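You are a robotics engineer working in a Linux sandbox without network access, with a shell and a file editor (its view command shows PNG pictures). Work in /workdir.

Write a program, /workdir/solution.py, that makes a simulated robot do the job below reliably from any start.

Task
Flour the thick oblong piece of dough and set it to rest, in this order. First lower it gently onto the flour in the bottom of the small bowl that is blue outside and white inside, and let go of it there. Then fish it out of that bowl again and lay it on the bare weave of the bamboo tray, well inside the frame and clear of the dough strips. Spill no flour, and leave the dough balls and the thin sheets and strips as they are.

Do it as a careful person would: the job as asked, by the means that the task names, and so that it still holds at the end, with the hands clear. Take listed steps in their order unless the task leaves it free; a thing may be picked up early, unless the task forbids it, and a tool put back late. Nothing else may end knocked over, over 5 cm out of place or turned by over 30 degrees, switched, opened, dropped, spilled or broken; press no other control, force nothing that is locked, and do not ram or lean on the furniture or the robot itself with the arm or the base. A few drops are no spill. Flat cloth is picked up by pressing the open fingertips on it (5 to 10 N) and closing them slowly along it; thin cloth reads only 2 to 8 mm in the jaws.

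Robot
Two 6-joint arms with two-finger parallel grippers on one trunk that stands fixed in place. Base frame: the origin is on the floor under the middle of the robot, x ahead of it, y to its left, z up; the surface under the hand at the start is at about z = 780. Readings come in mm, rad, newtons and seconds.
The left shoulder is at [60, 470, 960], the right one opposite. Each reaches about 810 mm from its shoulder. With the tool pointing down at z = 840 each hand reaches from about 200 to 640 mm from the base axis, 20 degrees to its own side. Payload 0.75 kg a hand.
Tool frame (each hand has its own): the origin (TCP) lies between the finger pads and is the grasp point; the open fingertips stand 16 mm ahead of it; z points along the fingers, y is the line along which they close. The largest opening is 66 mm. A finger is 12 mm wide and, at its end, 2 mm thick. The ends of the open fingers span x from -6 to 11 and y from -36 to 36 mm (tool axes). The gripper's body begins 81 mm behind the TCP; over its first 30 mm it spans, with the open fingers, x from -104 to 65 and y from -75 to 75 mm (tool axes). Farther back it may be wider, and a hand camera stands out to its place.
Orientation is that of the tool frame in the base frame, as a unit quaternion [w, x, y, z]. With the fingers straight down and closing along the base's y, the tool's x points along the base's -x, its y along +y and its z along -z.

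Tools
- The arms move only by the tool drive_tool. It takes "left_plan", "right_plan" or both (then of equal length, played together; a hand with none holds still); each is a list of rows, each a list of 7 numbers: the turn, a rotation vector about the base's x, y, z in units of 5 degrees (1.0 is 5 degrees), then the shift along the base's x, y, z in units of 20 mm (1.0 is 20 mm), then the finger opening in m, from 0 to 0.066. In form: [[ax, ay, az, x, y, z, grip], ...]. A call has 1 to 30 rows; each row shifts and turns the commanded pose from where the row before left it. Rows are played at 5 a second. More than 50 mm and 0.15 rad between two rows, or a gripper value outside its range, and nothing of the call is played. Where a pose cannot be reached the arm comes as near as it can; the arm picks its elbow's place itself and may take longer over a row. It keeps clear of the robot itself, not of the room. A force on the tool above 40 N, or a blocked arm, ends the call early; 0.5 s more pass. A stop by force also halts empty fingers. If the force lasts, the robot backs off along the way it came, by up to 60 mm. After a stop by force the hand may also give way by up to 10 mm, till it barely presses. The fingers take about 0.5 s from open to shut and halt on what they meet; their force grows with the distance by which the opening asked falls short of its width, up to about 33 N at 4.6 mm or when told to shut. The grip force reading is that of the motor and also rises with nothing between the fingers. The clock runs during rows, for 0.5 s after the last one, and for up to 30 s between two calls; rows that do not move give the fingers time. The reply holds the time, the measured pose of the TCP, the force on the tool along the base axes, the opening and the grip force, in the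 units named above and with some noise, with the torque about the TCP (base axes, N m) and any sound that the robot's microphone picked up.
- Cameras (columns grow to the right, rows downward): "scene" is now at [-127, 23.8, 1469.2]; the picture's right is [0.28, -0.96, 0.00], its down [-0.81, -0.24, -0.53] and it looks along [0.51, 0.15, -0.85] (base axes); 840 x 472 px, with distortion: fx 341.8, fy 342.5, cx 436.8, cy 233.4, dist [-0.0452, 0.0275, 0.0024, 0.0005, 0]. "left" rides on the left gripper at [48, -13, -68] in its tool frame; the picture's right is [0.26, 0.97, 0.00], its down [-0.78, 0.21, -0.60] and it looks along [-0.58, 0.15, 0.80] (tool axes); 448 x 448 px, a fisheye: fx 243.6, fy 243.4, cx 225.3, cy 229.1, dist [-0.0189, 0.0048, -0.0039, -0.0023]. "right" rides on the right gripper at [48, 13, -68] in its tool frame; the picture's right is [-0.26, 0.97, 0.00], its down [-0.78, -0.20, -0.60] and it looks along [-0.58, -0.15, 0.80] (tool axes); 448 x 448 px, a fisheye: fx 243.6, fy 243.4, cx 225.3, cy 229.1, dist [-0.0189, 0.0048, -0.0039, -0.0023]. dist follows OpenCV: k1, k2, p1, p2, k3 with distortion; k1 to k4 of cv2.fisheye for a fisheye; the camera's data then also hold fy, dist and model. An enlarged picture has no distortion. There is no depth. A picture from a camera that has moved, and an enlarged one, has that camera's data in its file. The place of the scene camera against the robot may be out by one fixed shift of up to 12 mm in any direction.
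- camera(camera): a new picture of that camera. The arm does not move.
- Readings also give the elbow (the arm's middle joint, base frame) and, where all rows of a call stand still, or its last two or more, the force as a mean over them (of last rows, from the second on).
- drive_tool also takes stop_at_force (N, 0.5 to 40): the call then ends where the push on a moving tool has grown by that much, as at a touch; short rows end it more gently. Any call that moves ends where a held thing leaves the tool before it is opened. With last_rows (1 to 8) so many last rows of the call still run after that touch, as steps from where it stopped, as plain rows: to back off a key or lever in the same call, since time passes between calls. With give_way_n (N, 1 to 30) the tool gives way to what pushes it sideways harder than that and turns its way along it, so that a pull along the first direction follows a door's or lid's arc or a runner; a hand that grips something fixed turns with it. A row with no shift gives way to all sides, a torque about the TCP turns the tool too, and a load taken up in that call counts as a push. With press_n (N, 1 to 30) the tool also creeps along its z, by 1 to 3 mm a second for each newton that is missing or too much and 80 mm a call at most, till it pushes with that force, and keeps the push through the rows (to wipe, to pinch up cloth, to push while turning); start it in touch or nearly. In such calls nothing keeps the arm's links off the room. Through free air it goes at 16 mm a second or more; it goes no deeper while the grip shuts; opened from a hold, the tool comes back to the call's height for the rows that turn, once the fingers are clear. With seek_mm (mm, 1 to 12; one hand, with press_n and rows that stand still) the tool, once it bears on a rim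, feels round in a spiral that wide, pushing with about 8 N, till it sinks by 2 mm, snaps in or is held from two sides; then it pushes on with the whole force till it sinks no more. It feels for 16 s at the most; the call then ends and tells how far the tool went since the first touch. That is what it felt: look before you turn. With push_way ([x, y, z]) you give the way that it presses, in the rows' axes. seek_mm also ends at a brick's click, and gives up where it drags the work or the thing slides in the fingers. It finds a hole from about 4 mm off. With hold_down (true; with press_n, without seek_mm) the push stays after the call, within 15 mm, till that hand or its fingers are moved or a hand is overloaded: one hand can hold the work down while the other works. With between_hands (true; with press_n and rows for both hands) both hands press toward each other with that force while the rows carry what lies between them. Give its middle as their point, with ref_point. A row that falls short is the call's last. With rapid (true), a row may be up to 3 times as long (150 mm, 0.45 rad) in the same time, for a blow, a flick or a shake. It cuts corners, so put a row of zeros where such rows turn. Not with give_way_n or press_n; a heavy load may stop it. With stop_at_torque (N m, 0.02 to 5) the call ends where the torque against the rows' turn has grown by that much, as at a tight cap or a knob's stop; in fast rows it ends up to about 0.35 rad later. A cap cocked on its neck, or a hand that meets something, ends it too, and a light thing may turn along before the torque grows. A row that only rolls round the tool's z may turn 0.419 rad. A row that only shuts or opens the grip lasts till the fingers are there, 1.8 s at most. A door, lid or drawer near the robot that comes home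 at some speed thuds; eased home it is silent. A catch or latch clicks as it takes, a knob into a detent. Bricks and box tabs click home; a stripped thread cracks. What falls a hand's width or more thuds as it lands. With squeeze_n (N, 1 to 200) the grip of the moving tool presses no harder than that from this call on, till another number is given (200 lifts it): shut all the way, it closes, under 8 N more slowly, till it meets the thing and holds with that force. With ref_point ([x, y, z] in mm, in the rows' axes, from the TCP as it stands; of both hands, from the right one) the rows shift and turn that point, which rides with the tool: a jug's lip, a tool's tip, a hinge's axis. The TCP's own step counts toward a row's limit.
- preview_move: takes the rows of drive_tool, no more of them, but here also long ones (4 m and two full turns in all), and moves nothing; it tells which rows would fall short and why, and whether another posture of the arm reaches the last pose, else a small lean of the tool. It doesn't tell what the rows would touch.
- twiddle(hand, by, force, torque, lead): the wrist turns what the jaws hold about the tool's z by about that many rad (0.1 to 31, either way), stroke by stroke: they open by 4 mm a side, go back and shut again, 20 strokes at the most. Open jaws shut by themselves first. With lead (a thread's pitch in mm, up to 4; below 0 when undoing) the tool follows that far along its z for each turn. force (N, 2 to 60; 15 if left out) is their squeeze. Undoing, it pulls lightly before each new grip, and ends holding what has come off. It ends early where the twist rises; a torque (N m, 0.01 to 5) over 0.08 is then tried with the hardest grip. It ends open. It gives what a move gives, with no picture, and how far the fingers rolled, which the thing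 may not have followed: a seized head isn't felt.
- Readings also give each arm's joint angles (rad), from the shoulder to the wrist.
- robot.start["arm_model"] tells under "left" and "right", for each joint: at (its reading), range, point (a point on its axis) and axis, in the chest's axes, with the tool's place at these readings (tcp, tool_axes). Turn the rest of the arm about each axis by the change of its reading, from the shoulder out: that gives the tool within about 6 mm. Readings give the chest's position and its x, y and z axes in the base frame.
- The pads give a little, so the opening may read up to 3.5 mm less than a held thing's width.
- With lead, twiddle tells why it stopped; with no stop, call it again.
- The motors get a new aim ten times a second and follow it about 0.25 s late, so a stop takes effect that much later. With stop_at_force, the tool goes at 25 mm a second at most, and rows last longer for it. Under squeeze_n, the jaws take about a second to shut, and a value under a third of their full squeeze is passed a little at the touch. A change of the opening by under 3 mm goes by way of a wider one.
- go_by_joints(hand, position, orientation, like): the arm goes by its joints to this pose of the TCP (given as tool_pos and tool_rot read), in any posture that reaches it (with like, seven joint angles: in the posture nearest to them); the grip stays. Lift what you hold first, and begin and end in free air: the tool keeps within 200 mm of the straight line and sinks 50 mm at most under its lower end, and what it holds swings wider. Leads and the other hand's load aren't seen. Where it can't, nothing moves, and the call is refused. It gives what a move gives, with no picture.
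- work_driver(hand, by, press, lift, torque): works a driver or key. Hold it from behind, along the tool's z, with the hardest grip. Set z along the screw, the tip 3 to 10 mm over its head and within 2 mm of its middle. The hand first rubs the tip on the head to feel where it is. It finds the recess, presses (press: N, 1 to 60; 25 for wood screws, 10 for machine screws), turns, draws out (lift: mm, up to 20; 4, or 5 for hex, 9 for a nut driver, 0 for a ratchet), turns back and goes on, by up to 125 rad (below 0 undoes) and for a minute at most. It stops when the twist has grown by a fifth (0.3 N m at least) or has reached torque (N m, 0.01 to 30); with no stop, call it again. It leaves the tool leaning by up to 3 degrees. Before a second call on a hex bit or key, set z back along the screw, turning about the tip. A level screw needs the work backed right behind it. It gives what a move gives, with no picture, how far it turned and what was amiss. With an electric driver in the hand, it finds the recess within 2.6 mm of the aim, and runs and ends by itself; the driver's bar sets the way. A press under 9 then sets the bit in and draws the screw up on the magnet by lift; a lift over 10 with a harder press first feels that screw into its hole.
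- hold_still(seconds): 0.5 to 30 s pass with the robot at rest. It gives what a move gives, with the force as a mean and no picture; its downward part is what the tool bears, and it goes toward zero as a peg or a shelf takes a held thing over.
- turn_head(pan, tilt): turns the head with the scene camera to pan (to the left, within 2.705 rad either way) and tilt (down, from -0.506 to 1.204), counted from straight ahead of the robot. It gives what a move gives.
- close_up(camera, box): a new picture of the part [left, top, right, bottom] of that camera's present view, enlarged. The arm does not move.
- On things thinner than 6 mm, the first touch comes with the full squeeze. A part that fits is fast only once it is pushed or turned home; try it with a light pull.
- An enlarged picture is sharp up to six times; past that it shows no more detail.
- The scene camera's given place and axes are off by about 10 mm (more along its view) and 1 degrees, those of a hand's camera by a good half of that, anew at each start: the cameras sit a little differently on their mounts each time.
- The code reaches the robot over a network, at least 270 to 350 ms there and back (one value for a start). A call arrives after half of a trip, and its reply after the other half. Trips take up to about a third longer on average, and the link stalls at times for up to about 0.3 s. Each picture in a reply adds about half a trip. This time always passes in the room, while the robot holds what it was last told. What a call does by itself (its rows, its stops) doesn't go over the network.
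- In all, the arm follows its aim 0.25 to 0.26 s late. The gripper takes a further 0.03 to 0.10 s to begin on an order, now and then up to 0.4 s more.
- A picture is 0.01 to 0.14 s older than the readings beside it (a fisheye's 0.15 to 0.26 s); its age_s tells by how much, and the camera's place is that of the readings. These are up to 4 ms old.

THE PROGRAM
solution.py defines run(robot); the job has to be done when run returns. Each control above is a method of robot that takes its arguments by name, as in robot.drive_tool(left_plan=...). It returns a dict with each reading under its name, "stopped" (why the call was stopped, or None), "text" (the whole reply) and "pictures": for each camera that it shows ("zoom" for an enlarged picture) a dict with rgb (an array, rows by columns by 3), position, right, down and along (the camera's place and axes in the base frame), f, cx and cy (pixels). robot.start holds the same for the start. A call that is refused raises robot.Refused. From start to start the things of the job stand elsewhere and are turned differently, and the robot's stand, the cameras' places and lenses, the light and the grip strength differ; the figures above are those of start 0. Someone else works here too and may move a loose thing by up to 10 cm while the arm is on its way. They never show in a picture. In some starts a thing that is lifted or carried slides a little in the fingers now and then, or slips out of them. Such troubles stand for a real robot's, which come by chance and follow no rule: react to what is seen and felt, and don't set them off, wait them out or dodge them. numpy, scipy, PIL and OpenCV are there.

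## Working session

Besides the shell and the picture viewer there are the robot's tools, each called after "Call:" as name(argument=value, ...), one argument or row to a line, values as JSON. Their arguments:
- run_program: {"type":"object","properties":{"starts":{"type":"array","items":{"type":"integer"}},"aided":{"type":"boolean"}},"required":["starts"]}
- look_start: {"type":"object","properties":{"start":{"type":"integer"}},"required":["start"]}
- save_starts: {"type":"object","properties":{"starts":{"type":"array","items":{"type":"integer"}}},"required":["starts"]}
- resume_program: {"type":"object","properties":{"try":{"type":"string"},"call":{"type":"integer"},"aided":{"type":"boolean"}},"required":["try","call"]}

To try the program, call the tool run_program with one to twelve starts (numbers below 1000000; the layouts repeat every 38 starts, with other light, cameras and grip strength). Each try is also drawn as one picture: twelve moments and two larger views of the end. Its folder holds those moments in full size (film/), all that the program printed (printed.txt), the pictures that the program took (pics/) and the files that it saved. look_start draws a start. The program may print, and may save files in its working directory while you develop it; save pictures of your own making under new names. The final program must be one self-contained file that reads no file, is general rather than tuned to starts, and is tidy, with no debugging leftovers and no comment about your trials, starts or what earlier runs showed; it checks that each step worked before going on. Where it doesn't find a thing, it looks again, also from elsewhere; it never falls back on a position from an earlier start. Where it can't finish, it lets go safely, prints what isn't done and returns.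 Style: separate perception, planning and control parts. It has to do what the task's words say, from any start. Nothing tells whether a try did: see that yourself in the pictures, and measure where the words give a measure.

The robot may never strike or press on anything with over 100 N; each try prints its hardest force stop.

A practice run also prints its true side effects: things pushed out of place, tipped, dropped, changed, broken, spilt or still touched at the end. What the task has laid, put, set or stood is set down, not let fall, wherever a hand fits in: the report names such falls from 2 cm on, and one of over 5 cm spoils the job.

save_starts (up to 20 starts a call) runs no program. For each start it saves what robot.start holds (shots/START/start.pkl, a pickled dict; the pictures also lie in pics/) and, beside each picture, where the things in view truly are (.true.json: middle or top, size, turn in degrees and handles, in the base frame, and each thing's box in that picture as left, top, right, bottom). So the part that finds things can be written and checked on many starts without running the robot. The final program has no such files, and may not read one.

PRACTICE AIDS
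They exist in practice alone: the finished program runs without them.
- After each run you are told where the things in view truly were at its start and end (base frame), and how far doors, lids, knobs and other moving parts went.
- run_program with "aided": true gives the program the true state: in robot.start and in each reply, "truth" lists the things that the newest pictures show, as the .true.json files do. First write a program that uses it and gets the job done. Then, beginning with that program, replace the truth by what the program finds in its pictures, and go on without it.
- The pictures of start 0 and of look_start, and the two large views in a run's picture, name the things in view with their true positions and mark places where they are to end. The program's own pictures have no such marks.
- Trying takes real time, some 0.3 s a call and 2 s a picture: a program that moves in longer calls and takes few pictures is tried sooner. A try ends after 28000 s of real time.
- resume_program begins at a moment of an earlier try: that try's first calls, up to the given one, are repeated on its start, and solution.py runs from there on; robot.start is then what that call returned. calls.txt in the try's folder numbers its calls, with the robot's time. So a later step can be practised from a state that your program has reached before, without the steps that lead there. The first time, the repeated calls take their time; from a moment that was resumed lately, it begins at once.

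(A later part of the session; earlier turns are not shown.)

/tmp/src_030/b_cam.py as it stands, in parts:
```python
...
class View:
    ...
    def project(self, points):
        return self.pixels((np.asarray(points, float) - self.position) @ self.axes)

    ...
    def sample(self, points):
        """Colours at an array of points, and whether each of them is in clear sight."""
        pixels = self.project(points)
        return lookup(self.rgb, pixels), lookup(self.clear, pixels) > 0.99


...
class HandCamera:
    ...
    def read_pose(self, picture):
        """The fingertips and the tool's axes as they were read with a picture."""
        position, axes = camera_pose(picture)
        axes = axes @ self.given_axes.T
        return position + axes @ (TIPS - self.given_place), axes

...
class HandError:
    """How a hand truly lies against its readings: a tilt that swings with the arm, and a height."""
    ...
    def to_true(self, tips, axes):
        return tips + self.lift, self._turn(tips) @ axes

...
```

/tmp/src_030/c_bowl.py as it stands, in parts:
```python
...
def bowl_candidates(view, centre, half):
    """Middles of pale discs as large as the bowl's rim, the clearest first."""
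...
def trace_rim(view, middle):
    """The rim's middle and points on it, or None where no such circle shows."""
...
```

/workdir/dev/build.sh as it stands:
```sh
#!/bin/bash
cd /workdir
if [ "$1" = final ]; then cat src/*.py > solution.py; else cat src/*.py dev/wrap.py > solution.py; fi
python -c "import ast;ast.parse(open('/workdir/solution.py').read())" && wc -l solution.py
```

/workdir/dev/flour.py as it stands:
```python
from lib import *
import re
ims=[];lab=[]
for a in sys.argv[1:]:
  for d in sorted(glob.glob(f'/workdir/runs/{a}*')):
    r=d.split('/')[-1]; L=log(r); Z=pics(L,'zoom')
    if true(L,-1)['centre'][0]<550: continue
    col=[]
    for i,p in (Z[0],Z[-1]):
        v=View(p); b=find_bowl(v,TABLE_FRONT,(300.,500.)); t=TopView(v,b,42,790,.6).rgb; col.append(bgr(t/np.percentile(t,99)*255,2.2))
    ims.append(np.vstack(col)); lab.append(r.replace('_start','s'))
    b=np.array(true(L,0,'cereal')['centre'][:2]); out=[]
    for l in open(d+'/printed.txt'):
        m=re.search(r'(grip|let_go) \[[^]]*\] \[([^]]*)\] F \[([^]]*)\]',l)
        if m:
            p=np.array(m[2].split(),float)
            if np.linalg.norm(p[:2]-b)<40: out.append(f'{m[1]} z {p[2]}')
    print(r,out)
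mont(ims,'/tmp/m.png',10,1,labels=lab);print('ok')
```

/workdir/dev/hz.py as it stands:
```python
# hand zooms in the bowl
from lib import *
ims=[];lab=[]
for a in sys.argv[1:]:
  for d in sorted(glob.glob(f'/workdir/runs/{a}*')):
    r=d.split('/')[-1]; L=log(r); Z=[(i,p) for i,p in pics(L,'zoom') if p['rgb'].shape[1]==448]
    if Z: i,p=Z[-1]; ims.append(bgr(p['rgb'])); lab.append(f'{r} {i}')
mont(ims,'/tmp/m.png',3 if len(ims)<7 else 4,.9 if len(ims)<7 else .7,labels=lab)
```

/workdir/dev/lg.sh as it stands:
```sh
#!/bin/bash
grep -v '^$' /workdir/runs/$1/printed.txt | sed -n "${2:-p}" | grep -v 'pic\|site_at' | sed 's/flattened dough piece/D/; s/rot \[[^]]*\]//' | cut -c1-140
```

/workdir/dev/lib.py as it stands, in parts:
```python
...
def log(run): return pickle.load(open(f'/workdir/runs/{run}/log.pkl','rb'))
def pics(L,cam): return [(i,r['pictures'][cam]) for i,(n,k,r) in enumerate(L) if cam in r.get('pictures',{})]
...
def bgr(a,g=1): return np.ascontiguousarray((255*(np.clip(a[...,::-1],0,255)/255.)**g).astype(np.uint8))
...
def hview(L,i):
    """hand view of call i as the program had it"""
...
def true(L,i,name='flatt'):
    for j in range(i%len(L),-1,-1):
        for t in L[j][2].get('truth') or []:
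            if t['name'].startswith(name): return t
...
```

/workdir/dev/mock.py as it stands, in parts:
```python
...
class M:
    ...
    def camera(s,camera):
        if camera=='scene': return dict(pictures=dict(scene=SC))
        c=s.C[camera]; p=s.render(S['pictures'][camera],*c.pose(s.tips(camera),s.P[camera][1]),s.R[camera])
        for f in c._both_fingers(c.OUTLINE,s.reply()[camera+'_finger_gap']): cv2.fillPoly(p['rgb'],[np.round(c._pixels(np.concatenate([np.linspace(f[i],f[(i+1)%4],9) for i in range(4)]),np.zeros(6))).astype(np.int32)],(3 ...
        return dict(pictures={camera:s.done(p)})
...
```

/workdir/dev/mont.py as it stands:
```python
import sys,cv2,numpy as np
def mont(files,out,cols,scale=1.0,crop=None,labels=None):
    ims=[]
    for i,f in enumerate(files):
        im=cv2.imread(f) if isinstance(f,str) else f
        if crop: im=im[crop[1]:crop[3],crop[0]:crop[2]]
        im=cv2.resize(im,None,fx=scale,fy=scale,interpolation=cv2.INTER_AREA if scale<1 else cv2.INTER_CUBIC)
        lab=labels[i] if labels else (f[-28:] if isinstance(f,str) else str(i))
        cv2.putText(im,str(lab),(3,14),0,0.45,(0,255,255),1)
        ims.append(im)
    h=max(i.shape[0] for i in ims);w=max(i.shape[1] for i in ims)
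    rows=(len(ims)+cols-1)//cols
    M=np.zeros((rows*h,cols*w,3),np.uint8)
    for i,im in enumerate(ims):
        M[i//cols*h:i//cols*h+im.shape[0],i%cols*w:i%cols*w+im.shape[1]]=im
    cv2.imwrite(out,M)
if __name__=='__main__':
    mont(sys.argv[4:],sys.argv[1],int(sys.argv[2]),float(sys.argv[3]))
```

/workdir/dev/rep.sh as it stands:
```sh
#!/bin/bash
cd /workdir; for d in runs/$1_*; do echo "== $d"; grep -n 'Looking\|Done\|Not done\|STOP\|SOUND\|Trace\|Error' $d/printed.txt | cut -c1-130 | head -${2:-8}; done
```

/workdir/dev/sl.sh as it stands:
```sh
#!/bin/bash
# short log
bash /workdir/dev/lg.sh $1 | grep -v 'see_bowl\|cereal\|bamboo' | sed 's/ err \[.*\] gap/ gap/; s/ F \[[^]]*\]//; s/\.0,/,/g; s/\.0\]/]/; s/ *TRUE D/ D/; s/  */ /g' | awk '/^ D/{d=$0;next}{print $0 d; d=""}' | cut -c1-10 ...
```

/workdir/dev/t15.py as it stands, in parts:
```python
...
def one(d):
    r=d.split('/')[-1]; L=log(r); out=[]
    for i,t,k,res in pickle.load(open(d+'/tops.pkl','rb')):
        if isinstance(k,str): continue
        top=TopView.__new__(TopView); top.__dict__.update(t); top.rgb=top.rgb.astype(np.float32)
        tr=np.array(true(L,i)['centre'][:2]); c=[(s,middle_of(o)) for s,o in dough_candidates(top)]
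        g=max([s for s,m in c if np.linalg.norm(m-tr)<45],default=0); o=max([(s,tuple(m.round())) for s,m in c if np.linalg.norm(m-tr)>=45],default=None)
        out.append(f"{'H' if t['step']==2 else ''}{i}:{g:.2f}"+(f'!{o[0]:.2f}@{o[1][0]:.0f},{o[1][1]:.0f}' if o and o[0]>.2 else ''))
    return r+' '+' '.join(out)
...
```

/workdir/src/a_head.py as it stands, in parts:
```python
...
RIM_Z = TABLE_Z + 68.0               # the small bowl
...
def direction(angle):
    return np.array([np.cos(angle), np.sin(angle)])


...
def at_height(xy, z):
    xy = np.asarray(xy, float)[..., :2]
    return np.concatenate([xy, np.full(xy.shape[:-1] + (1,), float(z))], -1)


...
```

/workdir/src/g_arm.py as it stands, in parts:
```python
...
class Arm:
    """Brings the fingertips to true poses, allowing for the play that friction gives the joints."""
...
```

Call:
run_program(
  starts=[3,6,7,10,11,24],
  aided=true,
)

```text
start 3: the program ran to its end; ended at 219 s after 126 calls; force stops 0; side effects: none; picture: runs/054_start3/film.png
truly, at the start (base frame, mm): flattened dough piece middle [427.0, -215.0, 784.0]; cereal bowl middle [303.0, 143.0, 814.0], turned -30.0 degrees; bamboo tray middle [680.0, 440.0, 796.0], turned -95.0 degrees; floury dough bowl middle [608.0, 58.0, 827.0], turned -90.0 degrees; dough lump middle [616.0, 74.0, 827.0]; purple spatula middle [522.0, -296.0, 784.0], turned -151.0 degrees
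truly, at the end (base frame, mm): flattened dough piece middle [629.0, 475.0, 800.0]; cereal bowl middle [303.0, 143.0, 814.0], turned -30.0 degrees; bamboo tray middle [680.0, 440.0, 796.0], turned -95.0 degrees; pasta machine crank middle [503.0, -495.0, 871.0], turned to -0.0 degrees (shut 0.0, open 360.0); left wide noodle roller middle [563.0, -599.0, 887.0], turned to 0.0 degrees (shut 0.0, open 360.0); right wide noodle roller middle [562.0, -616.0, 887.0], turned to 0.0 degrees (shut 0.0, open 360.0); plain roller middle [566.0, -548.0, 880.0], turned to -0.0 degrees (shut 0.0, open 360.0); left fine noodle roller middle [561.0, -635.0, 887.0], turned to 0.0 degrees (shut 0.0, open 360.0); right fine noodle roller middle [560.0, -652.0, 887.0], turned to 0.0 degrees (shut 0.0, open 360.0); thickness dial middle [668.0, -536.0, 880.0], turned to 45.0 degrees (shut 0.0, open 270.0)
truly, parts that move: pasta machine crank turns from 0 (shut) to 360 (open) degrees: -0 at the start, -0 to -0 on the way, -0 at the end; right wide noodle roller turns from 0 (shut) to 360 (open) degrees: 0 at the start, 0 to 0 on the way, 0 at the end; plain roller turns from 0 (shut) to 360 (open) degrees: -0 at the start, -0 to -0 on the way, -0 at the end; right fine noodle roller turns from 0 (shut) to 360 (open) degrees: 0 at the start, 0 to 0 on the way, 0 at the end; thickness dial turns from 0 (shut) to 270 (open) degrees: 45 at the start, 45 to 45 on the way, 45 at the end; left wide noodle roller turns from 0 (shut) to 360 (open) degrees: 0 at the start, 0 to 0 on the way, 0 at the end; left fine noodle roller turns from 0 (shut) to 360 (open) degrees: 0 at the start, 0 to 0 on the way, 0 at the end

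start 6: the program ran to its end; ended at 216 s after 122 calls; force stops 0; side effects: none; picture: runs/054_start6/film.png
truly, at the start (base frame, mm): flattened dough piece middle [427.0, -215.0, 784.0]; cereal bowl middle [328.0, 155.0, 814.0], turned 115.0 degrees; bamboo tray middle [730.0, 422.0, 796.0], turned -90.0 degrees; floury dough bowl middle [608.0, 58.0, 827.0], turned -90.0 degrees; dough lump middle [616.0, 74.0, 827.0]; purple spatula middle [522.0, -296.0, 784.0], turned -151.0 degrees
truly, at the end (base frame, mm): flattened dough piece middle [664.0, 466.0, 797.0]; cereal bowl middle [328.0, 155.0, 814.0], turned 115.0 degrees; bamboo tray middle [730.0, 422.0, 796.0], turned -90.0 degrees; pasta machine crank middle [503.0, -495.0, 871.0], turned to -0.0 degrees (shut 0.0, open 360.0); left wide noodle roller middle [563.0, -600.0, 887.0], turned to 0.0 degrees (shut 0.0, open 360.0); right wide noodle roller middle [562.0, -617.0, 887.0], turned to 0.0 degrees (shut 0.0, open 360.0); plain roller middle [566.0, -548.0, 880.0], turned to -0.0 degrees (shut 0.0, open 360.0); left fine noodle roller middle [561.0, -635.0, 887.0], turned to 0.0 degrees (shut 0.0, open 360.0); right fine noodle roller middle [560.0, -652.0, 887.0], turned to 0.0 degrees (shut 0.0, open 360.0); thickness dial middle [668.0, -536.0, 880.0], turned to 45.0 degrees (shut 0.0, open 270.0)
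truly, parts that move: pasta machine crank turns from 0 (shut) to 360 (open) degrees: -0 at the start, -0 to -0 on the way, -0 at the end; right wide noodle roller turns from 0 (shut) to 360 (open) degrees: 0 at the start, 0 to 0 on the way, 0 at the end; plain roller turns from 0 (shut) to 360 (open) degrees: -0 at the start, -0 to -0 on the way, -0 at the end; right fine noodle roller turns from 0 (shut) to 360 (open) degrees: 0 at the start, 0 to 0 on the way, 0 at the end; thickness dial turns from 0 (shut) to 270 (open) degrees: 45 at the start, 45 to 45 on the way, 45 at the end; left wide noodle roller turns from 0 (shut) to 360 (open) degrees: 0 at the start, 0 to 0 on the way, 0 at the end; left fine noodle roller turns from 0 (shut) to 360 (open) degrees: 0 at the start, 0 to 0 on the way, 0 at the end

start 7: the program ran to its end; ended at 167 s after 96 calls; force stops 0; side effects: none; picture: runs/054_start7/film.png
truly, at the start (base frame, mm): flattened dough piece middle [427.0, -165.0, 784.0]; cereal bowl middle [304.0, 57.0, 814.0], turned -105.0 degrees; bamboo tray middle [730.0, 473.0, 796.0], turned -90.0 degrees; floury dough bowl middle [608.0, 108.0, 827.0], turned -90.0 degrees; dough lump middle [616.0, 124.0, 827.0]; purple spatula middle [522.0, -246.0, 784.0], turned -151.0 degrees
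truly, at the end (base frame, mm): flattened dough piece middle [648.0, 532.0, 797.0]; cereal bowl middle [304.0, 57.0, 814.0], turned -104.0 degrees; bamboo tray middle [730.0, 473.0, 796.0], turned -90.0 degrees; pasta machine crank middle [503.0, -445.0, 871.0], turned to -0.0 degrees (shut 0.0, open 360.0); right wide noodle roller middle [562.0, -566.0, 887.0], turned to 0.0 degrees (shut 0.0, open 360.0); left fine noodle roller middle [561.0, -585.0, 887.0], turned to 0.0 degrees (shut 0.0, open 360.0); left wide noodle roller middle [563.0, -549.0, 887.0], turned to 0.0 degrees (shut 0.0, open 360.0); right fine noodle roller middle [560.0, -602.0, 887.0], turned to 0.0 degrees (shut 0.0, open 360.0); plain roller middle [566.0, -498.0, 880.0], turned to -0.0 degrees (shut 0.0, open 360.0); thickness dial middle [668.0, -486.0, 880.0], turned to 45.0 degrees (shut 0.0, open 270.0)
truly, parts that move: pasta machine crank turns from 0 (shut) to 360 (open) degrees: -0 at the start, -0 to -0 on the way, -0 at the end; right wide noodle roller turns from 0 (shut) to 360 (open) degrees: 0 at the start, 0 to 0 on the way, 0 at the end; right fine noodle roller turns from 0 (shut) to 360 (open) degrees: 0 at the start, 0 to 0 on the way, 0 at the end; plain roller turns from 0 (shut) to 360 (open) degrees: -0 at the start, -0 to -0 on the way, -0 at the end; thickness dial turns from 0 (shut) to 270 (open) degrees: 45 at the start, 45 to 45 on the way, 45 at the end; left wide noodle roller turns from 0 (shut) to 360 (open) degrees: 0 at the start, 0 to 0 on the way, 0 at the end; left fine noodle roller turns from 0 (shut) to 360 (open) degrees: 0 at the start, 0 to 0 on the way, 0 at the end

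start 10: the program ran to its end; ended at 158 s after 92 calls; force stops 0; side effects: none; picture: runs/054_start10/film.png
truly, at the start (base frame, mm): flattened dough piece middle [427.0, -215.0, 784.0]; cereal bowl middle [350.0, -80.0, 814.0], turned -52.0 degrees; bamboo tray middle [730.0, 423.0, 796.0], turned -90.0 degrees; floury dough bowl middle [608.0, 58.0, 827.0], turned -90.0 degrees; dough lump middle [616.0, 74.0, 827.0]
truly, at the end (base frame, mm): flattened dough piece middle [647.0, 481.0, 797.0]; cereal bowl middle [350.0, -80.0, 814.0], turned -52.0 degrees; bamboo tray middle [730.0, 423.0, 796.0], turned -90.0 degrees; pasta machine crank middle [503.0, -495.0, 871.0], turned to -0.0 degrees (shut 0.0, open 360.0); left wide noodle roller middle [563.0, -599.0, 887.0], turned to 0.0 degrees (shut 0.0, open 360.0); right wide noodle roller middle [562.0, -616.0, 887.0], turned to 0.0 degrees (shut 0.0, open 360.0); left fine noodle roller middle [561.0, -635.0, 887.0], turned to 0.0 degrees (shut 0.0, open 360.0); plain roller middle [566.0, -548.0, 880.0], turned to -0.0 degrees (shut 0.0, open 360.0); right fine noodle roller middle [560.0, -652.0, 887.0], turned to 0.0 degrees (shut 0.0, open 360.0); thickness dial middle [668.0, -536.0, 880.0], turned to 45.0 degrees (shut 0.0, open 270.0)
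truly, parts that move: pasta machine crank turns from 0 (shut) to 360 (open) degrees: -0 at the start, -0 to -0 on the way, -0 at the end; left wide noodle roller turns from 0 (shut) to 360 (open) degrees: 0 at the start, 0 to 0 on the way, 0 at the end; right wide noodle roller turns from 0 (shut) to 360 (open) degrees: 0 at the start, 0 to 0 on the way, 0 at the end; left fine noodle roller turns from 0 (shut) to 360 (open) degrees: 0 at the start, 0 to 0 on the way, 0 at the end; plain roller turns from 0 (shut) to 360 (open) degrees: -0 at the start, -0 to -0 on the way, -0 at the end; right fine noodle roller turns from 0 (shut) to 360 (open) degrees: 0 at the start, 0 to 0 on the way, 0 at the end; thickness dial turns from 0 (shut) to 270 (open) degrees: 45 at the start, 45 to 45 on the way, 45 at the end

start 11: the program ran to its end; ended at 353 s after 207 calls; force stops 0; side effects: none; picture: runs/054_start11/film.png
truly, at the start (base frame, mm): flattened dough piece middle [427.0, -265.0, 784.0]; cereal bowl middle [324.0, 48.0, 814.0], turned -136.0 degrees; bamboo tray middle [743.0, 414.0, 796.0], turned 89.0 degrees; floury dough bowl middle [608.0, 8.0, 827.0], turned -90.0 degrees; dough lump middle [616.0, 24.0, 827.0]; purple spatula middle [522.0, -346.0, 784.0], turned -151.0 degrees
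truly, at the end (base frame, mm): flattened dough piece middle [628.0, 353.0, 799.0]; cereal bowl middle [324.0, 48.0, 814.0], turned -136.0 degrees; bamboo tray middle [743.0, 414.0, 796.0], turned 89.0 degrees; pasta machine crank middle [503.0, -545.0, 871.0], turned to -0.0 degrees (shut 0.0, open 360.0); plain roller middle [566.0, -598.0, 880.0], turned to -0.0 degrees (shut 0.0, open 360.0); left wide noodle roller middle [563.0, -650.0, 887.0], turned to 0.0 degrees (shut 0.0, open 360.0); right wide noodle roller middle [562.0, -667.0, 887.0], turned to 0.0 degrees (shut 0.0, open 360.0); left fine noodle roller middle [561.0, -685.0, 887.0], turned to 0.0 degrees (shut 0.0, open 360.0); right fine noodle roller middle [560.0, -702.0, 887.0], turned to 0.0 degrees (shut 0.0, open 360.0); thickness dial middle [668.0, -586.0, 880.0], turned to 45.0 degrees (shut 0.0, open 270.0); rested dough strip middle [608.0, 519.0, 791.0], its own corners [[682.0, 504.0, 790.0], [682.0, 530.0, 790.0], [533.0, 534.0, 790.0], [533.0, 508.0, 790.0]], 100% lying open; purple spatula middle [522.0, -346.0, 784.0], turned -151.0 degrees; rested dough strip middle [620.0, 557.0, 791.0], its own corners [[702.0, 537.0, 791.0], [703.0, 566.0, 791.0], [537.0, 576.0, 790.0], [536.0, 547.0, 791.0]], 100% lying open; rested dough strip middle [622.0, 481.0, 791.0], its own corners [[711.0, 465.0, 790.0], [710.0, 495.0, 791.0], [533.0, 496.0, 791.0], [534.0, 465.0, 791.0]], 100% lying open; rested dough strip middle [610.0, 443.0, 791.0], its own corners [[689.0, 426.0, 790.0], [689.0, 453.0, 791.0], [532.0, 460.0, 791.0], [531.0, 433.0, 791.0]], 100% lying open
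truly, parts that move: pasta machine crank turns from 0 (shut) to 360 (open) degrees: -0 at the start, -0 to -0 on the way, -0 at the end; plain roller turns from 0 (shut) to 360 (open) degrees: -0 at the start, -0 to -0 on the way, -0 at the end; left wide noodle roller turns from 0 (shut) to 360 (open) degrees: 0 at the start, 0 to 0 on the way, 0 at the end; right wide noodle roller turns from 0 (shut) to 360 (open) degrees: 0 at the start, 0 to 0 on the way, 0 at the end; left fine noodle roller turns from 0 (shut) to 360 (open) degrees: 0 at the start, 0 to 0 on the way, 0 at the end; right fine noodle roller turns from 0 (shut) to 360 (open) degrees: 0 at the start, 0 to 0 on the way, 0 at the end; thickness dial turns from 0 (shut) to 270 (open) degrees: 45 at the start, 45 to 45 on the way, 45 at the end

start 24: the program ran to its end; ended at 228 s after 128 calls; force stops 0; side effects: something was spilt; picture: runs/054_start24/film.png
truly, at the start (base frame, mm): flattened dough piece middle [427.0, -215.0, 784.0]; cereal bowl middle [376.0, 146.0, 814.0], turned -96.0 degrees; bamboo tray middle [730.0, 422.0, 796.0], turned -90.0 degrees; floury dough bowl middle [608.0, 58.0, 827.0], turned -90.0 degrees; dough lump middle [616.0, 74.0, 827.0]; purple spatula middle [522.0, -296.0, 784.0], turned -151.0 degrees
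truly, at the end (base frame, mm): flattened dough piece middle [678.0, 482.0, 799.0]; cereal bowl middle [376.0, 146.0, 814.0], turned -96.0 degrees; bamboo tray middle [730.0, 422.0, 796.0], turned -90.0 degrees; pasta machine crank middle [503.0, -495.0, 871.0], turned to -0.0 degrees (shut 0.0, open 360.0); left wide noodle roller middle [563.0, -600.0, 887.0], turned to 0.0 degrees (shut 0.0, open 360.0); right wide noodle roller middle [562.0, -617.0, 887.0], turned to 0.0 degrees (shut 0.0, open 360.0); plain roller middle [566.0, -548.0, 880.0], turned to -0.0 degrees (shut 0.0, open 360.0); left fine noodle roller middle [561.0, -635.0, 887.0], turned to 0.0 degrees (shut 0.0, open 360.0); right fine noodle roller middle [560.0, -652.0, 887.0], turned to 0.0 degrees (shut 0.0, open 360.0); thickness dial middle [668.0, -536.0, 880.0], turned to 45.0 degrees (shut 0.0, open 270.0)
truly, parts that move: pasta machine crank turns from 0 (shut) to 360 (open) degrees: -0 at the start, -0 to -0 on the way, -0 at the end; plain roller turns from 0 (shut) to 360 (open) degrees: -0 at the start, -0 to -0 on the way, -0 at the end; thickness dial turns from 0 (shut) to 270 (open) degrees: 45 at the start, 45 to 45 on the way, 45 at the end; left wide noodle roller turns from 0 (shut) to 360 (open) degrees: 0 at the start, 0 to 0 on the way, 0 at the end; right wide noodle roller turns from 0 (shut) to 360 (open) degrees: 0 at the start, 0 to 0 on the way, 0 at the end; right fine noodle roller turns from 0 (shut) to 360 (open) degrees: 0 at the start, 0 to 0 on the way, 0 at the end; left fine noodle roller turns from 0 (shut) to 360 (open) degrees: 0 at the start, 0 to 0 on the way, 0 at the end
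```

```bash
cd /workdir/dev && bash rep.sh 054 12 && python flour.py 054
```

```text
== runs/054_start10
42:   STOP stopped in row 14 (right hand): the held thing left the tool; the commanded pose is now th
149:Done: the floured dough rests on the tray's bare weave.
== runs/054_start11
42:   STOP stopped in row 14 (right hand): the held thing left the tool; the commanded pose is now th
62:Looking again, since the right hand does not see the bowl.
122:Looking again, since the right hand does not see the bowl.
181:Looking again, since the right hand does not see the bowl.
332:Done: the floured dough rests on the tray's bare weave.
== runs/054_start24
43:   STOP stopped in row 7 (right hand): the held thing left the tool; the commanded pose is now the
207:Done: the floured dough rests on the tray's bare weave.
== runs/054_start3
44:   STOP stopped in row 14 (right hand): the held thing left the tool; the commanded pose is now th
112:   STOP stopped in row 3 (left hand): the held thing left the tool; the commanded pose is now the 
203:Done: the floured dough rests on the tray's bare weave.
== runs/054_start6
200:Done: the floured dough rests on the tray's bare weave.
== runs/054_start7
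43:   STOP stopped in row 14 (right hand): the held thing left the tool; the commanded pose is now th
155:Done: the floured dough rests on the tray's bare weave.
054_start10 ['let_go z 801.7', 'grip z 805.6']
054_start11 ['let_go z 798.7', 'grip z 810.3']
054_start24 ['let_go z 799.9', 'grip z 809.1']
054_start3 ['let_go z 803.3', 'grip z 809.8']
054_start6 ['let_go z 800.1', 'grip z 811.5']
054_start7 ['let_go z 800.2', 'grip z 809.2']
ok
```

View /tmp/m.png

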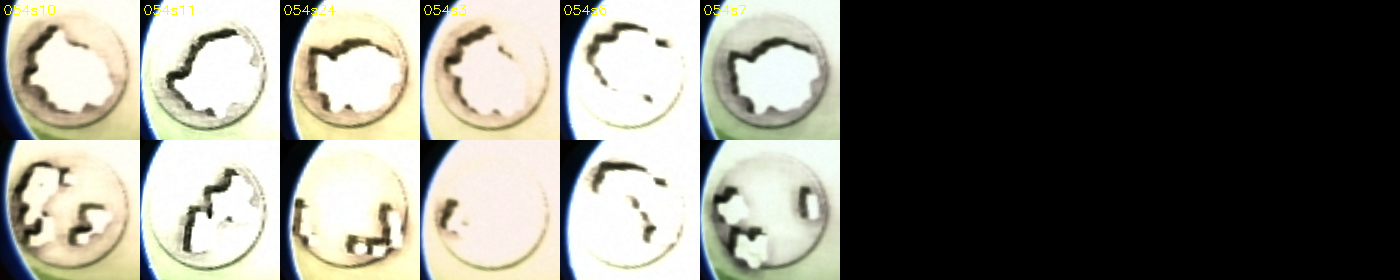

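```bash
cd /workdir/dev && python hz.py 054; bash sl.sh 054_start24 | sed -n 70,150p
```

```text
[75] t144 grip [14.] [307. -71.5 779.1] gap 14.9 3.2 D [302, -76, 787] 805.0
[76] t147 l [309.7 -67.1 810.5] gap 1.5 29.7 D [304, -72, 815] 841.0
[77] t149 l [310.3 -67.4 870.7] gap 3.8 2.9 D [304, -72, 874] 902.0
 yaw_for 135
 detour [300.8 -91.4]
[78] t150 l [307.1 -94.2 885.4] gap 3.8 3.5 D [299, -99, 890] 917.0
[79] t153 l [374. 128.7 882.4] gap 3.8 2.9 D [368, 123, 884] 911.0
[81] t155 l [385.1 151.7 873.7] gap 3.8 2.6 D [380, 147, 875] 902.0
[83] t156 l [382.4 152.2 870.4] gap 3.8 2.8 D [377, 147, 872] 899.0
[85] t158 l [382.6 150.8 860.5] gap 3.8 2.7 D [377, 146, 861] 889.0
[87] t160 l [382.4 152.3 832.6] gap 3.8 2.5 D [377, 147, 834] 861.0
[88] t162 l [382.1 151.3 815.6] gap 3.8 3.0 D [377, 146, 817] 844.0
[89] t163 sink [4.] [382.3 150.9 811.8] gap 3.8 3.0 D [377, 146, 814] 840.0
[90] t164 sink [4.] [382.3 150.7 808.3] gap 3.8 3.2 D [377, 146, 811] 837.0
[91] t166 sink [4.] [382. 150.9 804.3] gap 3.8 2.5 D [377, 146, 808] 833.0
[92] t166 sink [1.3] [381.8 150.9 802.5] gap 3.8 2.8
[93] t169 let_go [38.] [381.2 151.7 799.9] gap 38.2 0.1 D [370, 141, 806] 829.0
[94] t172 l [385. 147.6 877.4] gap 38.2 0.2
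[95] t173 l [385.2 147.1 908.3] gap 38.2 0.1
[96] t177 l [ 301.2 556.2 1045. ] gap 38.2 0.0
 plan_grasp [377.1 144.7] yaw -54 w 45.6 mid [381. 141.8] area 3000
 tray_site Site(place=array([677.1, 481. ]), z=789, in_bowl=False)
[98] t181 l [381.5 155.4 898.6] gap 38.2 0.0
 plan_grasp [376.5 144.2] yaw -39 w 17.3 mid [374.7 146.3] area 3308
[101] t183 l [376. 143. 872.4] gap 38.2 0.0
 plan_grasp [377.3 146.6] yaw -40 w 22.5 mid [374.2 147.1] area 3346
[104] t186 l [377.8 148.6 840.2] gap 38.2 0.0
[105] t188 l [375.2 146.2 818.3] gap 38.2 0.1
[106] t189 sink [4.] [375. 145.6 813.6] gap 38.2 0.0
[107] t190 sink [4.] [374.9 145.8 810.5] gap 38.2 0.0
[108] t192 sink [4.] [374.8 145.7 805.7] gap 38.2 0.0
[109] t193 sink [2.7] [374.9 145.5 803.5] gap 38.2 0.1
[111] t197 l [375.7 143.6 809.1] gap 5.3 1.9 D [371, 138, 812] 837.0
[111] t197 grip [ 17. 807.] [375.7 143.6 809.1] gap 5.3 1.9
[112] t199 l [379.7 139.7 849.7] gap 5.3 1.1 D [375, 134, 852] 877.0
[113] t200 l [380. 139.6 873.6] gap 5.4 1.6 D [375, 134, 875] 901.0
 yaw_for 0
 detour [383.2 346.5]
[114] t203 l [381.9 344.5 880.1] gap 5.4 1.6 D [380, 342, 881] 907.0
[115] t207 l [676.9 480.7 862. ] gap 5.4 1.2 D [674, 483, 865] 891.0
 lies_as_before True D [676, 483, 865] 891.0
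[117] t209 l [680.1 481.7 818.9] gap 5.4 0.8 D [678, 484, 822] 848.0
[118] t210 sink [4.] [680. 481.7 814. ] gap 5.4 1.5 D [678, 484, 817] 843.0
[119] t211 sink [4.] [679.9 481.5 810.1] gap 5.4 1.6 D [678, 484, 813] 839.0
[120] t213 sink [4.] [679.6 481.6 806.2] gap 5.4 1.9 D [678, 484, 809] 835.0
[121] t214 sink [4.] [679.5 481.5 802.7] gap 5.4 1.3 D [677, 484, 806] 831.0
[122] t215 sink [4.] [679.5 481.2 798.8] gap 5.4 0.6 D [677, 484, 803] 827.0
[123] t216 sink [1.8] [679.4 481.4 796.9] gap 5.3 1.6 D [677, 484, 801] 826.0
[124] t220 let_go [66.] [678.3 481.6 792.8] gap 65.9 0.1 D [678, 482, 799] 823.0
[125] t223 l [677.6 481.4 869.2] gap 65.9 0.1
[126] t224 l [680.4 481.5 908.9] gap 65.9 0.0
[127] t228 l [ 305. 561.5 1064.5] gap 65.9 0.1
 plan_grasp [702.3 509. ] yaw 0 w 26.0 mid [702.3 504.2] area 4734
Done: the floured dough rests on the tray's bare weave.
```

View /tmp/m.png

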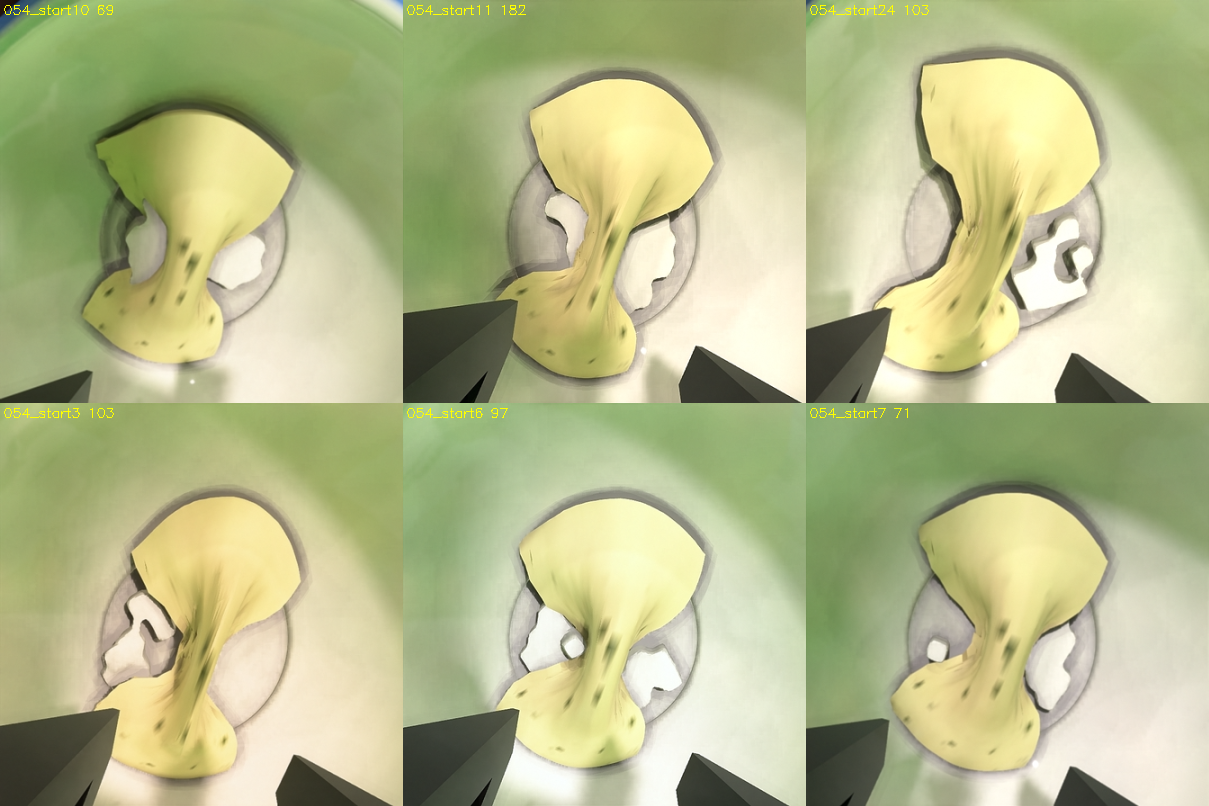

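```bash
cd /workdir/dev && cat > gp.py <<'E'
from lib import *
for a in sys.argv[1:]:
  for d in sorted(glob.glob(f'/workdir/runs/{a}*')):
    r=d.split('/')[-1]; L=log(r); print(r)
    cur=[]
    for i,(n,k,rep) in enumerate(L):
        if n!='drive_tool': continue
        h='left' if 'left_plan' in k else 'right'; g=k[h+'_plan'][-1][6]*1000
        if g<18: cur.append(f"{i}{'*' if rep['stopped'] else ''}:{rep[h+'_finger_gap']:.1f}/{rep[h+'_finger_force']:.0f}" if len(cur)<5 else f"{rep[h+'_finger_gap']:.1f}")
        elif cur: print('  ',h[0],*cur[:6],'..',cur[-1]); cur=[]
E
python gp.py 054; bash sl.sh 054_start11 | sed -n 8,50p
```

```text
054_start10
   r 30*:17.5/0 32:12.1/1 33:12.1/1 34:12.0/1 35:12.0/1 12.0 .. 12.0
   l 75:16.9/0 76:10.9/1 77:10.8/1 78:6.6/3 79:6.7/2 6.7 .. 7.0
054_start11
   r 30*:13.7/0 32:7.7/4 33:7.7/3 34:7.6/3 35:7.6/3 7.6 .. 7.6
   r 69:15.3/5 70:5.7/3 71:6.1/4 72:6.1/4 73:5.8/4 5.8 .. 5.8
   r 106:15.8/5 107:4.4/4 108:5.3/4 109:5.3/4 110:5.2/4 5.2 .. 5.2
   r 143:16.0/6 144:3.7/17 145:4.3/4 146:4.3/4 147:4.3/4 4.3 .. 4.0
   l 189:17.4/0 190:1.5/32 191:3.8/3 192:3.8/3 193:3.8/4 3.8 .. 3.8
054_start24
   r 30*:39.1/1 32:12.9/3 33:13.3/2 34:13.1/1 35:13.1/2 9.5 .. 9.1
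   l 74:14.9/3 75:14.9/3 76:1.5/30 77:3.8/3 78:3.8/4 3.8 .. 3.8
   l 110:17.4/0 111:5.3/2 112:5.3/1 113:5.4/2 114:5.4/2 5.4 .. 5.3
054_start3
   r 31*:13.3/0 33:10.2/2 34:10.1/2 35:10.1/2 36:10.1/2 10.1 .. 10.1
   l 73:14.6/4 74:14.5/4 75:2.0/32 76*:3.9/3 78:4.0/4 4.1 .. 4.1
   l 110:16.7/0 111:4.6/4 112:4.5/3 113:4.5/4 114:4.5/3 4.5 .. 4.5
054_start6
   r 32:14.5/5 33:14.4/3 34:14.2/1 35:14.2/1 36:14.2/1 14.1 .. 14.1
   l 70:13.6/1 71:13.6/2 72:9.8/2 73:9.7/2 74:9.5/2 9.5 .. 9.5
   l 104:17.7/0 105:7.1/4 106:6.8/3 107:6.7/2 108:6.7/3 6.6 .. 6.6
054_start7
   r 31*:17.4/0 33:11.0/2 34:10.9/2 35:10.9/2 36:10.9/2 10.9 .. 10.9
   l 78:16.8/0 79:10.4/2 80:10.4/1 81:10.4/2 82:10.3/1 10.3 .. 10.3
 fit_hand_error [-0.3 2.3 -1. ] 1.0 bowl [320.5 59.8] misfit 0.58 mount [-7.1 0.8 8.9 -0.3 0.1 -0.5]
 fit_hand_error [-0.3 2.3 -1.1] 1.1 bowl [320.5 59.8] misfit 0.50 mount [-7.1 0.8 8.9 -0.3 0.1 -0.5]
 fit_hand_error [-0.3 2.3 -1. ] 1.1 bowl [320.5 59.8] misfit 0.49 mount [-7.1 0.8 8.9 -0.3 0.1 -0.5]
[14] t28 r [314.8 41.1 892.1] gap 35.3 0.1
[15] t31 r [ 413.8 -275.7 915.2] gap 66.1 0.0
 plan_grasp [ 423.2 -257.2] yaw 90 w 61.8 mid [ 423. -257.2] area 4593
[17] t34 r [ 422.3 -257.3 871.2] gap 66.1 0.0
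 plan_grasp [ 422.5 -256.8] yaw 90 w 61.2 mid [ 422.4 -256.8] area 4569
[19] t36 r [ 420.9 -257.1 831.1] gap 66.1 0.0
 plan_grasp [ 422.6 -256.5] yaw 86 w 61.2 mid [ 422.7 -256.5] area 4618
[21] t38 r [ 421.4 -257. 809.3] gap 66.1 0.1
 plan_grasp [ 423.2 -256.2] yaw 88 w 61.7 mid [ 423.4 -256.2] area 4670
[23] t40 r [ 422.8 -257.3 794.4] gap 66.1 0.0
[25] t42 sink [11.4] [ 423.8 -257. 783.9] gap 66.1 0.0
[26] t43 sink [2.] [ 423.6 -257.1 781.7] gap 66.0 0.1
[27] t44 sink [2.] [ 424. -257. 781.5] gap 65.4 0.1
[28] t45 sink [2.] [ 424.2 -257. 781.4] gap 65.5 0.1
[29] t46 sink [-2.7] [ 424.1 -257. 781.4] gap 65.5 0.0
 STOP stopped in row 14 (right hand): the held thing left the tool; the commanded pose is now th
[32] t53 grip [14.] [ 424.5 -256.7 781.8] gap 7.7 3.9 D [424, -265, 788] 805.0
[33] t55 r [ 425.3 -256.7 819.8] gap 7.7 2.8 D [425, -265, 825] 845.0
[34] t57 r [ 425.5 -256.8 874.5] gap 7.6 2.7 D [426, -265, 879] 900.0
 yaw_for 90
 detour [ 369.8 -263.9]
[35] t60 r [ 370.9 -265.1 875.8] gap 7.6 2.6 D [369, -272, 881] 901.0
[36] t63 r [323.7 35.1 864.1] gap 7.6 3.1 D [328, 23, 870] 890.0
[38] t65 r [325.6 41.1 917.7] gap 7.6 2.6 D [330, 29, 923] 943.0
[40] t67 r [325.4 41.4 957.1] gap 7.6 2.4 D [330, 28, 961] 981.0
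Looking again, since the right hand does not see the bowl.
[42] t71 r [ 413.3 -279.8 906.9] gap 7.6 2.2 D [413, -288, 911] 932.0
[43] t74 r [ 410.8 -280.7 802.8] gap 7.6 2.5 D [411, -289, 808] 828.0
[44] t76 sink [4.] [ 411.1 -280.9 797.1] gap 7.6 2.1 D [411, -289, 802] 823.0
[45] t77 sink [4.] [ 410.9 -280.2 794.2] gap 7.6 2.9 D [411, -288, 799] 820.0
[46] t78 sink [4.] [ 410.9 -280.1 790. ] gap 7.6 2.7 D [411, -288, 795] 816.0
[47] t79 sink [4.] [ 410.7 -280.2 786.2] gap 7.6 2.8 D [411, -288, 791] 812.0
[48] t80 sink [2.2] [ 410.7 -280.2 783.5] gap 7.6 2.5
[49] t84 let_go [66.] [ 410.1 -281.4 781.9] gap 66.0 0.0 D [410, -288, 788] 807.0
[50] t88 r [ 414.4 -277.9 878.6] gap 66.0 0.0
[51] t89 r [ 414.8 -277.8 907.2] gap 66.0 0.2
[52] t93 r [ 302.1 -557.6 1046.2] gap 66.0 0.0
 plan_grasp [ 406. -298.7] yaw 90 w 32.0 mid [ 399.8 -302.7] area 4368
[54] t98 r [ 396.3 -306.2 897.7] gap 66.0 0.0
 plan_grasp [ 409.5 -280. ] yaw 96 w 22.1 mid [ 408.1 -280.1] area 3789
```

```bash
cd /workdir/dev && cat lib.py; cat probe.py | head -30; cat y_base.py | head -40; cat mkx.py
```

```text
import glob,pickle,json,sys,time
for f in sorted(glob.glob('/workdir/src/*.py')): exec(open(f).read())
from mont import mont
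np.set_printoptions(precision=2,suppress=True,linewidth=200)
def start(s): return pickle.load(open(f'/workdir/shots/{s}/start.pkl','rb'))
def truth(s):
    T={}
    for c in ['scene','left','right']:
        for t in json.load(open(f'/workdir/shots/{s%38}/pics/000_{c}.true.json'))['things']: T.setdefault(t['name'],t)
    return T
def log(run): return pickle.load(open(f'/workdir/runs/{run}/log.pkl','rb'))
def pics(L,cam): return [(i,r['pictures'][cam]) for i,(n,k,r) in enumerate(L) if cam in r.get('pictures',{})]
def pose(r,h):
    q=r[h+'_tool_rot']; return np.array(r[h+'_tool_pos'],float),Rotation.from_quat(list(q[1:])+[q[0]]).as_matrix()
def last(L,i):
    while 'left_tool_pos' not in L[i][2]: i-=1
    return L[i][2]
def bgr(a,g=1): return np.ascontiguousarray((255*(np.clip(a[...,::-1],0,255)/255.)**g).astype(np.uint8))
class _Lk: pass
def hview(L,i):
    """hand view of call i as the program had it"""
    side,p=list(L[i][2]['pictures'].items())[0]
    lk=_Lk(); lk.readings=L[0][2]; a=Arm(lk,side)
    d=p.get('dbg')
    if d is None:
        d=dict([q['dbg'] for j,q in pics(L,side) if j<i and 'dbg' in q][-1]); d['gap']=last(L,i)[side+'_finger_gap']; d['loaded']=d['gap']<15
    a.camera.error=d['mount']; a.error=HandError(a.shoulder,d['err'])
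    return a.view(Shot(p,d['gap'],d['loaded']))
def true(L,i,name='flatt'):
    for j in range(i%len(L),-1,-1):
        for t in L[j][2].get('truth') or []:
            if t['name'].startswith(name): return t
def gray(f,lo,hi): return cv2.applyColorMap(np.clip((f-lo)/(hi-lo)*255,0,255).astype(np.uint8),cv2.COLORMAP_TURBO)
import numpy as np, pickle
def run(robot):
    L=[('start',{},robot.start)]
    for c in ('left','right','scene'): L.append(('camera',{},robot.camera(camera=c)))
    p=L[-1][2]['pictures']['scene']
    b=[t for t in L[-1][2]['truth'] if t['name']=='cereal bowl'][0]['centre']
    d=np.array([b[0],b[1],795.])-p['position']; z=d@p['along']; u=p['cx']+p['f']*(d@p['right'])/z; v=p['cy']+p['f']*(d@p['down'])/z
    L.append(('z',{},robot.close_up(camera='scene',box=[int(u-32),int(v-32),int(u+32),int(v+32)])))
    L.append(('z',{},robot.close_up(camera='left',box=[110,30,340,260])))
    pickle.dump(L,open('log.pkl','wb'))
import numpy as np, pickle
def run(robot):
    L=[('start',{},robot.start)]; S={'r':robot.start}
    p=robot.camera(camera='scene')['pictures']['scene']
    d=np.array([*BW,800.])-p['position']; zz=d@p['along']; u=p['cx']+p['f']*(d@p['right'])/zz; v=p['cy']+p['f']*(d@p['down'])/zz
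    def z(t='',head=True,hand=False):
        r=S['r']; t=f"{t} t{r['t']:.0f} z{r[SIDE+'_tool_pos'][2]-16:.0f} g{r[SIDE+'_finger_gap']:.0f}"
        if hand: L.append((t,{},robot.close_up(camera=SIDE,box=[110,70,320,280])))
        if head: L.append((t,{},robot.close_up(camera='scene',box=[int(u-40),int(v-23),int(u+40),int(v+23)])))
        for T in L[-1][2].get('truth') or []:
            if T['name'].startswith('flatt'): print('   D',T['centre'],T['top_z'])
    def go(dz,g,n=2,dx=0,dy=0,**k):
        r=robot.drive_tool(**{SIDE+'_plan':[[0,0,0,dx/20/n,dy/20/n,dz/20/n,g/1000]]*n},**k); L.append(('d',{},r)); S['r']=r
        print(r['t'],r[SIDE+'_tool_pos'],r[SIDE+'_finger_gap'],r[SIDE+'_finger_force'],r['stopped'])
    def jaw(a,b,st=4,**k):
        gs=np.linspace(a,b,int(np.ceil(abs(a-b)/st))+1)[1:]
        r=robot.drive_tool(**{SIDE+'_plan':[[0,0,0,0,0,0,float(g)/1000] for g in gs]},**k); L.append(('d',{},r)); S['r']=r
        print(r['t'],r[SIDE+'_tool_pos'],r[SIDE+'_finger_gap'],r[SIDE+'_finger_force'],r['stopped'])
    S['jaw']=jaw; S['robot']=robot
    def hold(s): S['r']=robot.hold_still(seconds=s)
    try: main(go,z,hold,S)
    finally: pickle.dump(L,open('log.pkl','wb')); print('\n'*3000)
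# mkx.py run call side xfile 'PLAN=...'
from lib import *
import os
r,c,side,xf,extra=sys.argv[1:6]; L=log(r); d=[p['dbg'] for i,p in pics(L,side) if i<int(c) and 'dbg' in p][-1]
bw=find_bowl(View(L[5][2]['pictures']['zoom']),TABLE_FRONT,(300.,500.))
os.system('/workdir/dev/build.sh')
open('/workdir/solution.py','a').write(f"\nAM={L[0][2]['arm_model']!r}\nERR={d['err'].tolist()}\nMNT={d['mount'].tolist()}\nBW={bw.tolist()}\n{extra}\n"+open(xf).read())
```

```bash
cd /workdir/dev && cat > t16.py <<'E'
from lib import *
L=log('054_start11'); ims=[]
for i,p in pics(L,'right'):
    if i in (37,39,41,75,77,79):
        v=hview(L,p,'right') if False else None
        ims.append(bgr(p['rgb']))
mont(ims,'/tmp/m.png',3,.9)
E
python t16.py
```

```text
(no output)
```

View /tmp/m.png

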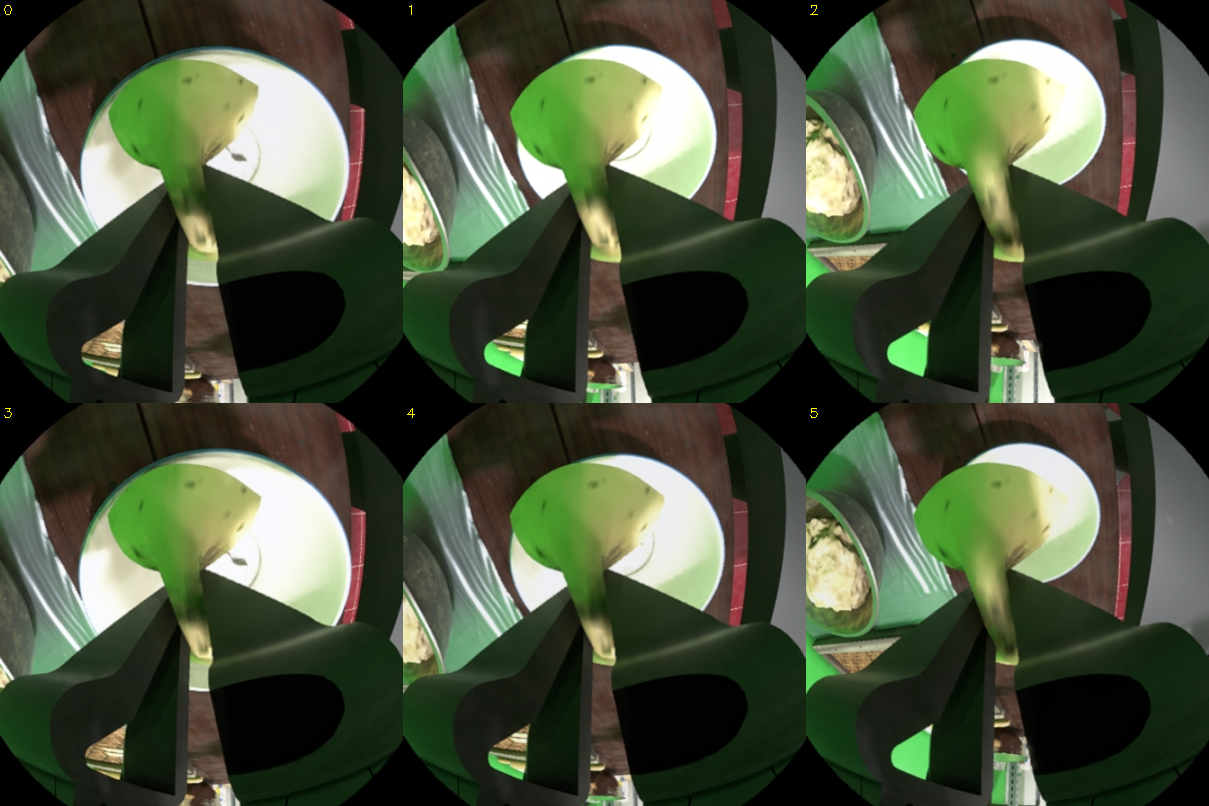

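```bash
cd /workdir/dev && cat > t16.py <<'E'
from lib import *
L=log('054_start11'); ims=[]
for i in (37,39,41):
    v=hview(L,i); im=bgr(v.rgb); im[v.clear<.5]//=3
    near=np.array([320.,50]); c=bowl_candidates(v,near,110.); r=trace_rim(v,np.array([320.5,59.8]))
    print(i,c,r and (r.middle,len(r.points)))
    for q in v.project(at_height(np.array([320.5,59.8])+74*direction(np.arange(120)*np.pi/60).T,RIM_Z)): cv2.circle(im,tuple(q.astype(int)),1,(0,0,255))
    ims.append(im)
mont(ims,'/tmp/m.png',3,.8)
E
python t16.py
```

```text
37 [array([323.,  50.])] None
39 [array([383. ,  33.5]), array([307.4,  50. ])] None
41 [array([308.,  53.]), array([115.5,  58.5]), array([525.5,  63.5])] (array([318.66,  61.  ]), 43)
```

View /tmp/m.png

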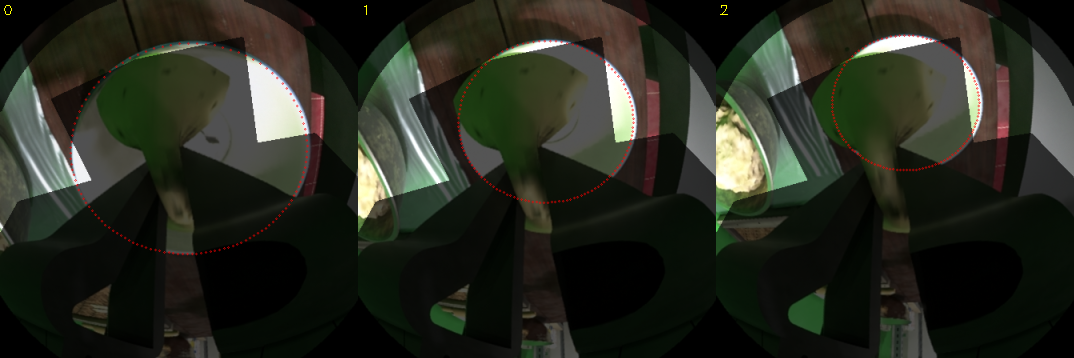

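```bash
cd /workdir/dev && cat > t17.py <<'E'
from lib import *
import os
ims=[];lab=[];items=[]
for d in sorted(glob.glob('/workdir/runs/0*')):
    r=d.split('/')[-1]
    if not os.path.exists(d+'/tops.pkl') or int(r[:3])<19: continue
    try: L=log(r)
    except Exception: continue
    if 'arm_model' not in L[0][2] or L[0][2]['t']>0: continue
    first=True
    for side in('left','right'):
        for i,p in pics(L,side):
            if not p.get('dbg',{}).get('loaded'): continue
            v=hview(L,i); b=np.array(true(L,i,'cereal')['centre'][:2])
            lk=type('K',(),{})(); lk.readings=L[0][2]; a=Arm(lk,side); a.camera.error=p['dbg']['mount']; a.error=HandError(a.shoulder,p['dbg']['err'])
            tips,ax=a.error.to_true(*a.camera.read_pose(p))
            st={k:L[0][2][k] for k in L[0][2] if k not in('pictures','truth')}; st['pictures']={side:L[0][2]['pictures'][side]}
            items.append((r,i,side,st,p,b,tips))
            if first:
                first=False
                g=np.stack(np.meshgrid(np.arange(-60,60,.8),np.arange(-90,30,.8)),-1)[...,::-1]
                im=bgr(v.sample(tips+at_height(g,0)@ax.T)[0],.7)
                for k in range(0,150,25): im[k,::3]=255; im[::3,k]=255
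                ims.append(im); lab.append(r.replace('_start','s')+side[0])
pickle.dump(items,open('/tmp/loaded.pkl','wb')); print(len(items))
mont(ims,'/tmp/m.png',9,1,labels=lab)
E
python t17.py
```

```text
90
```

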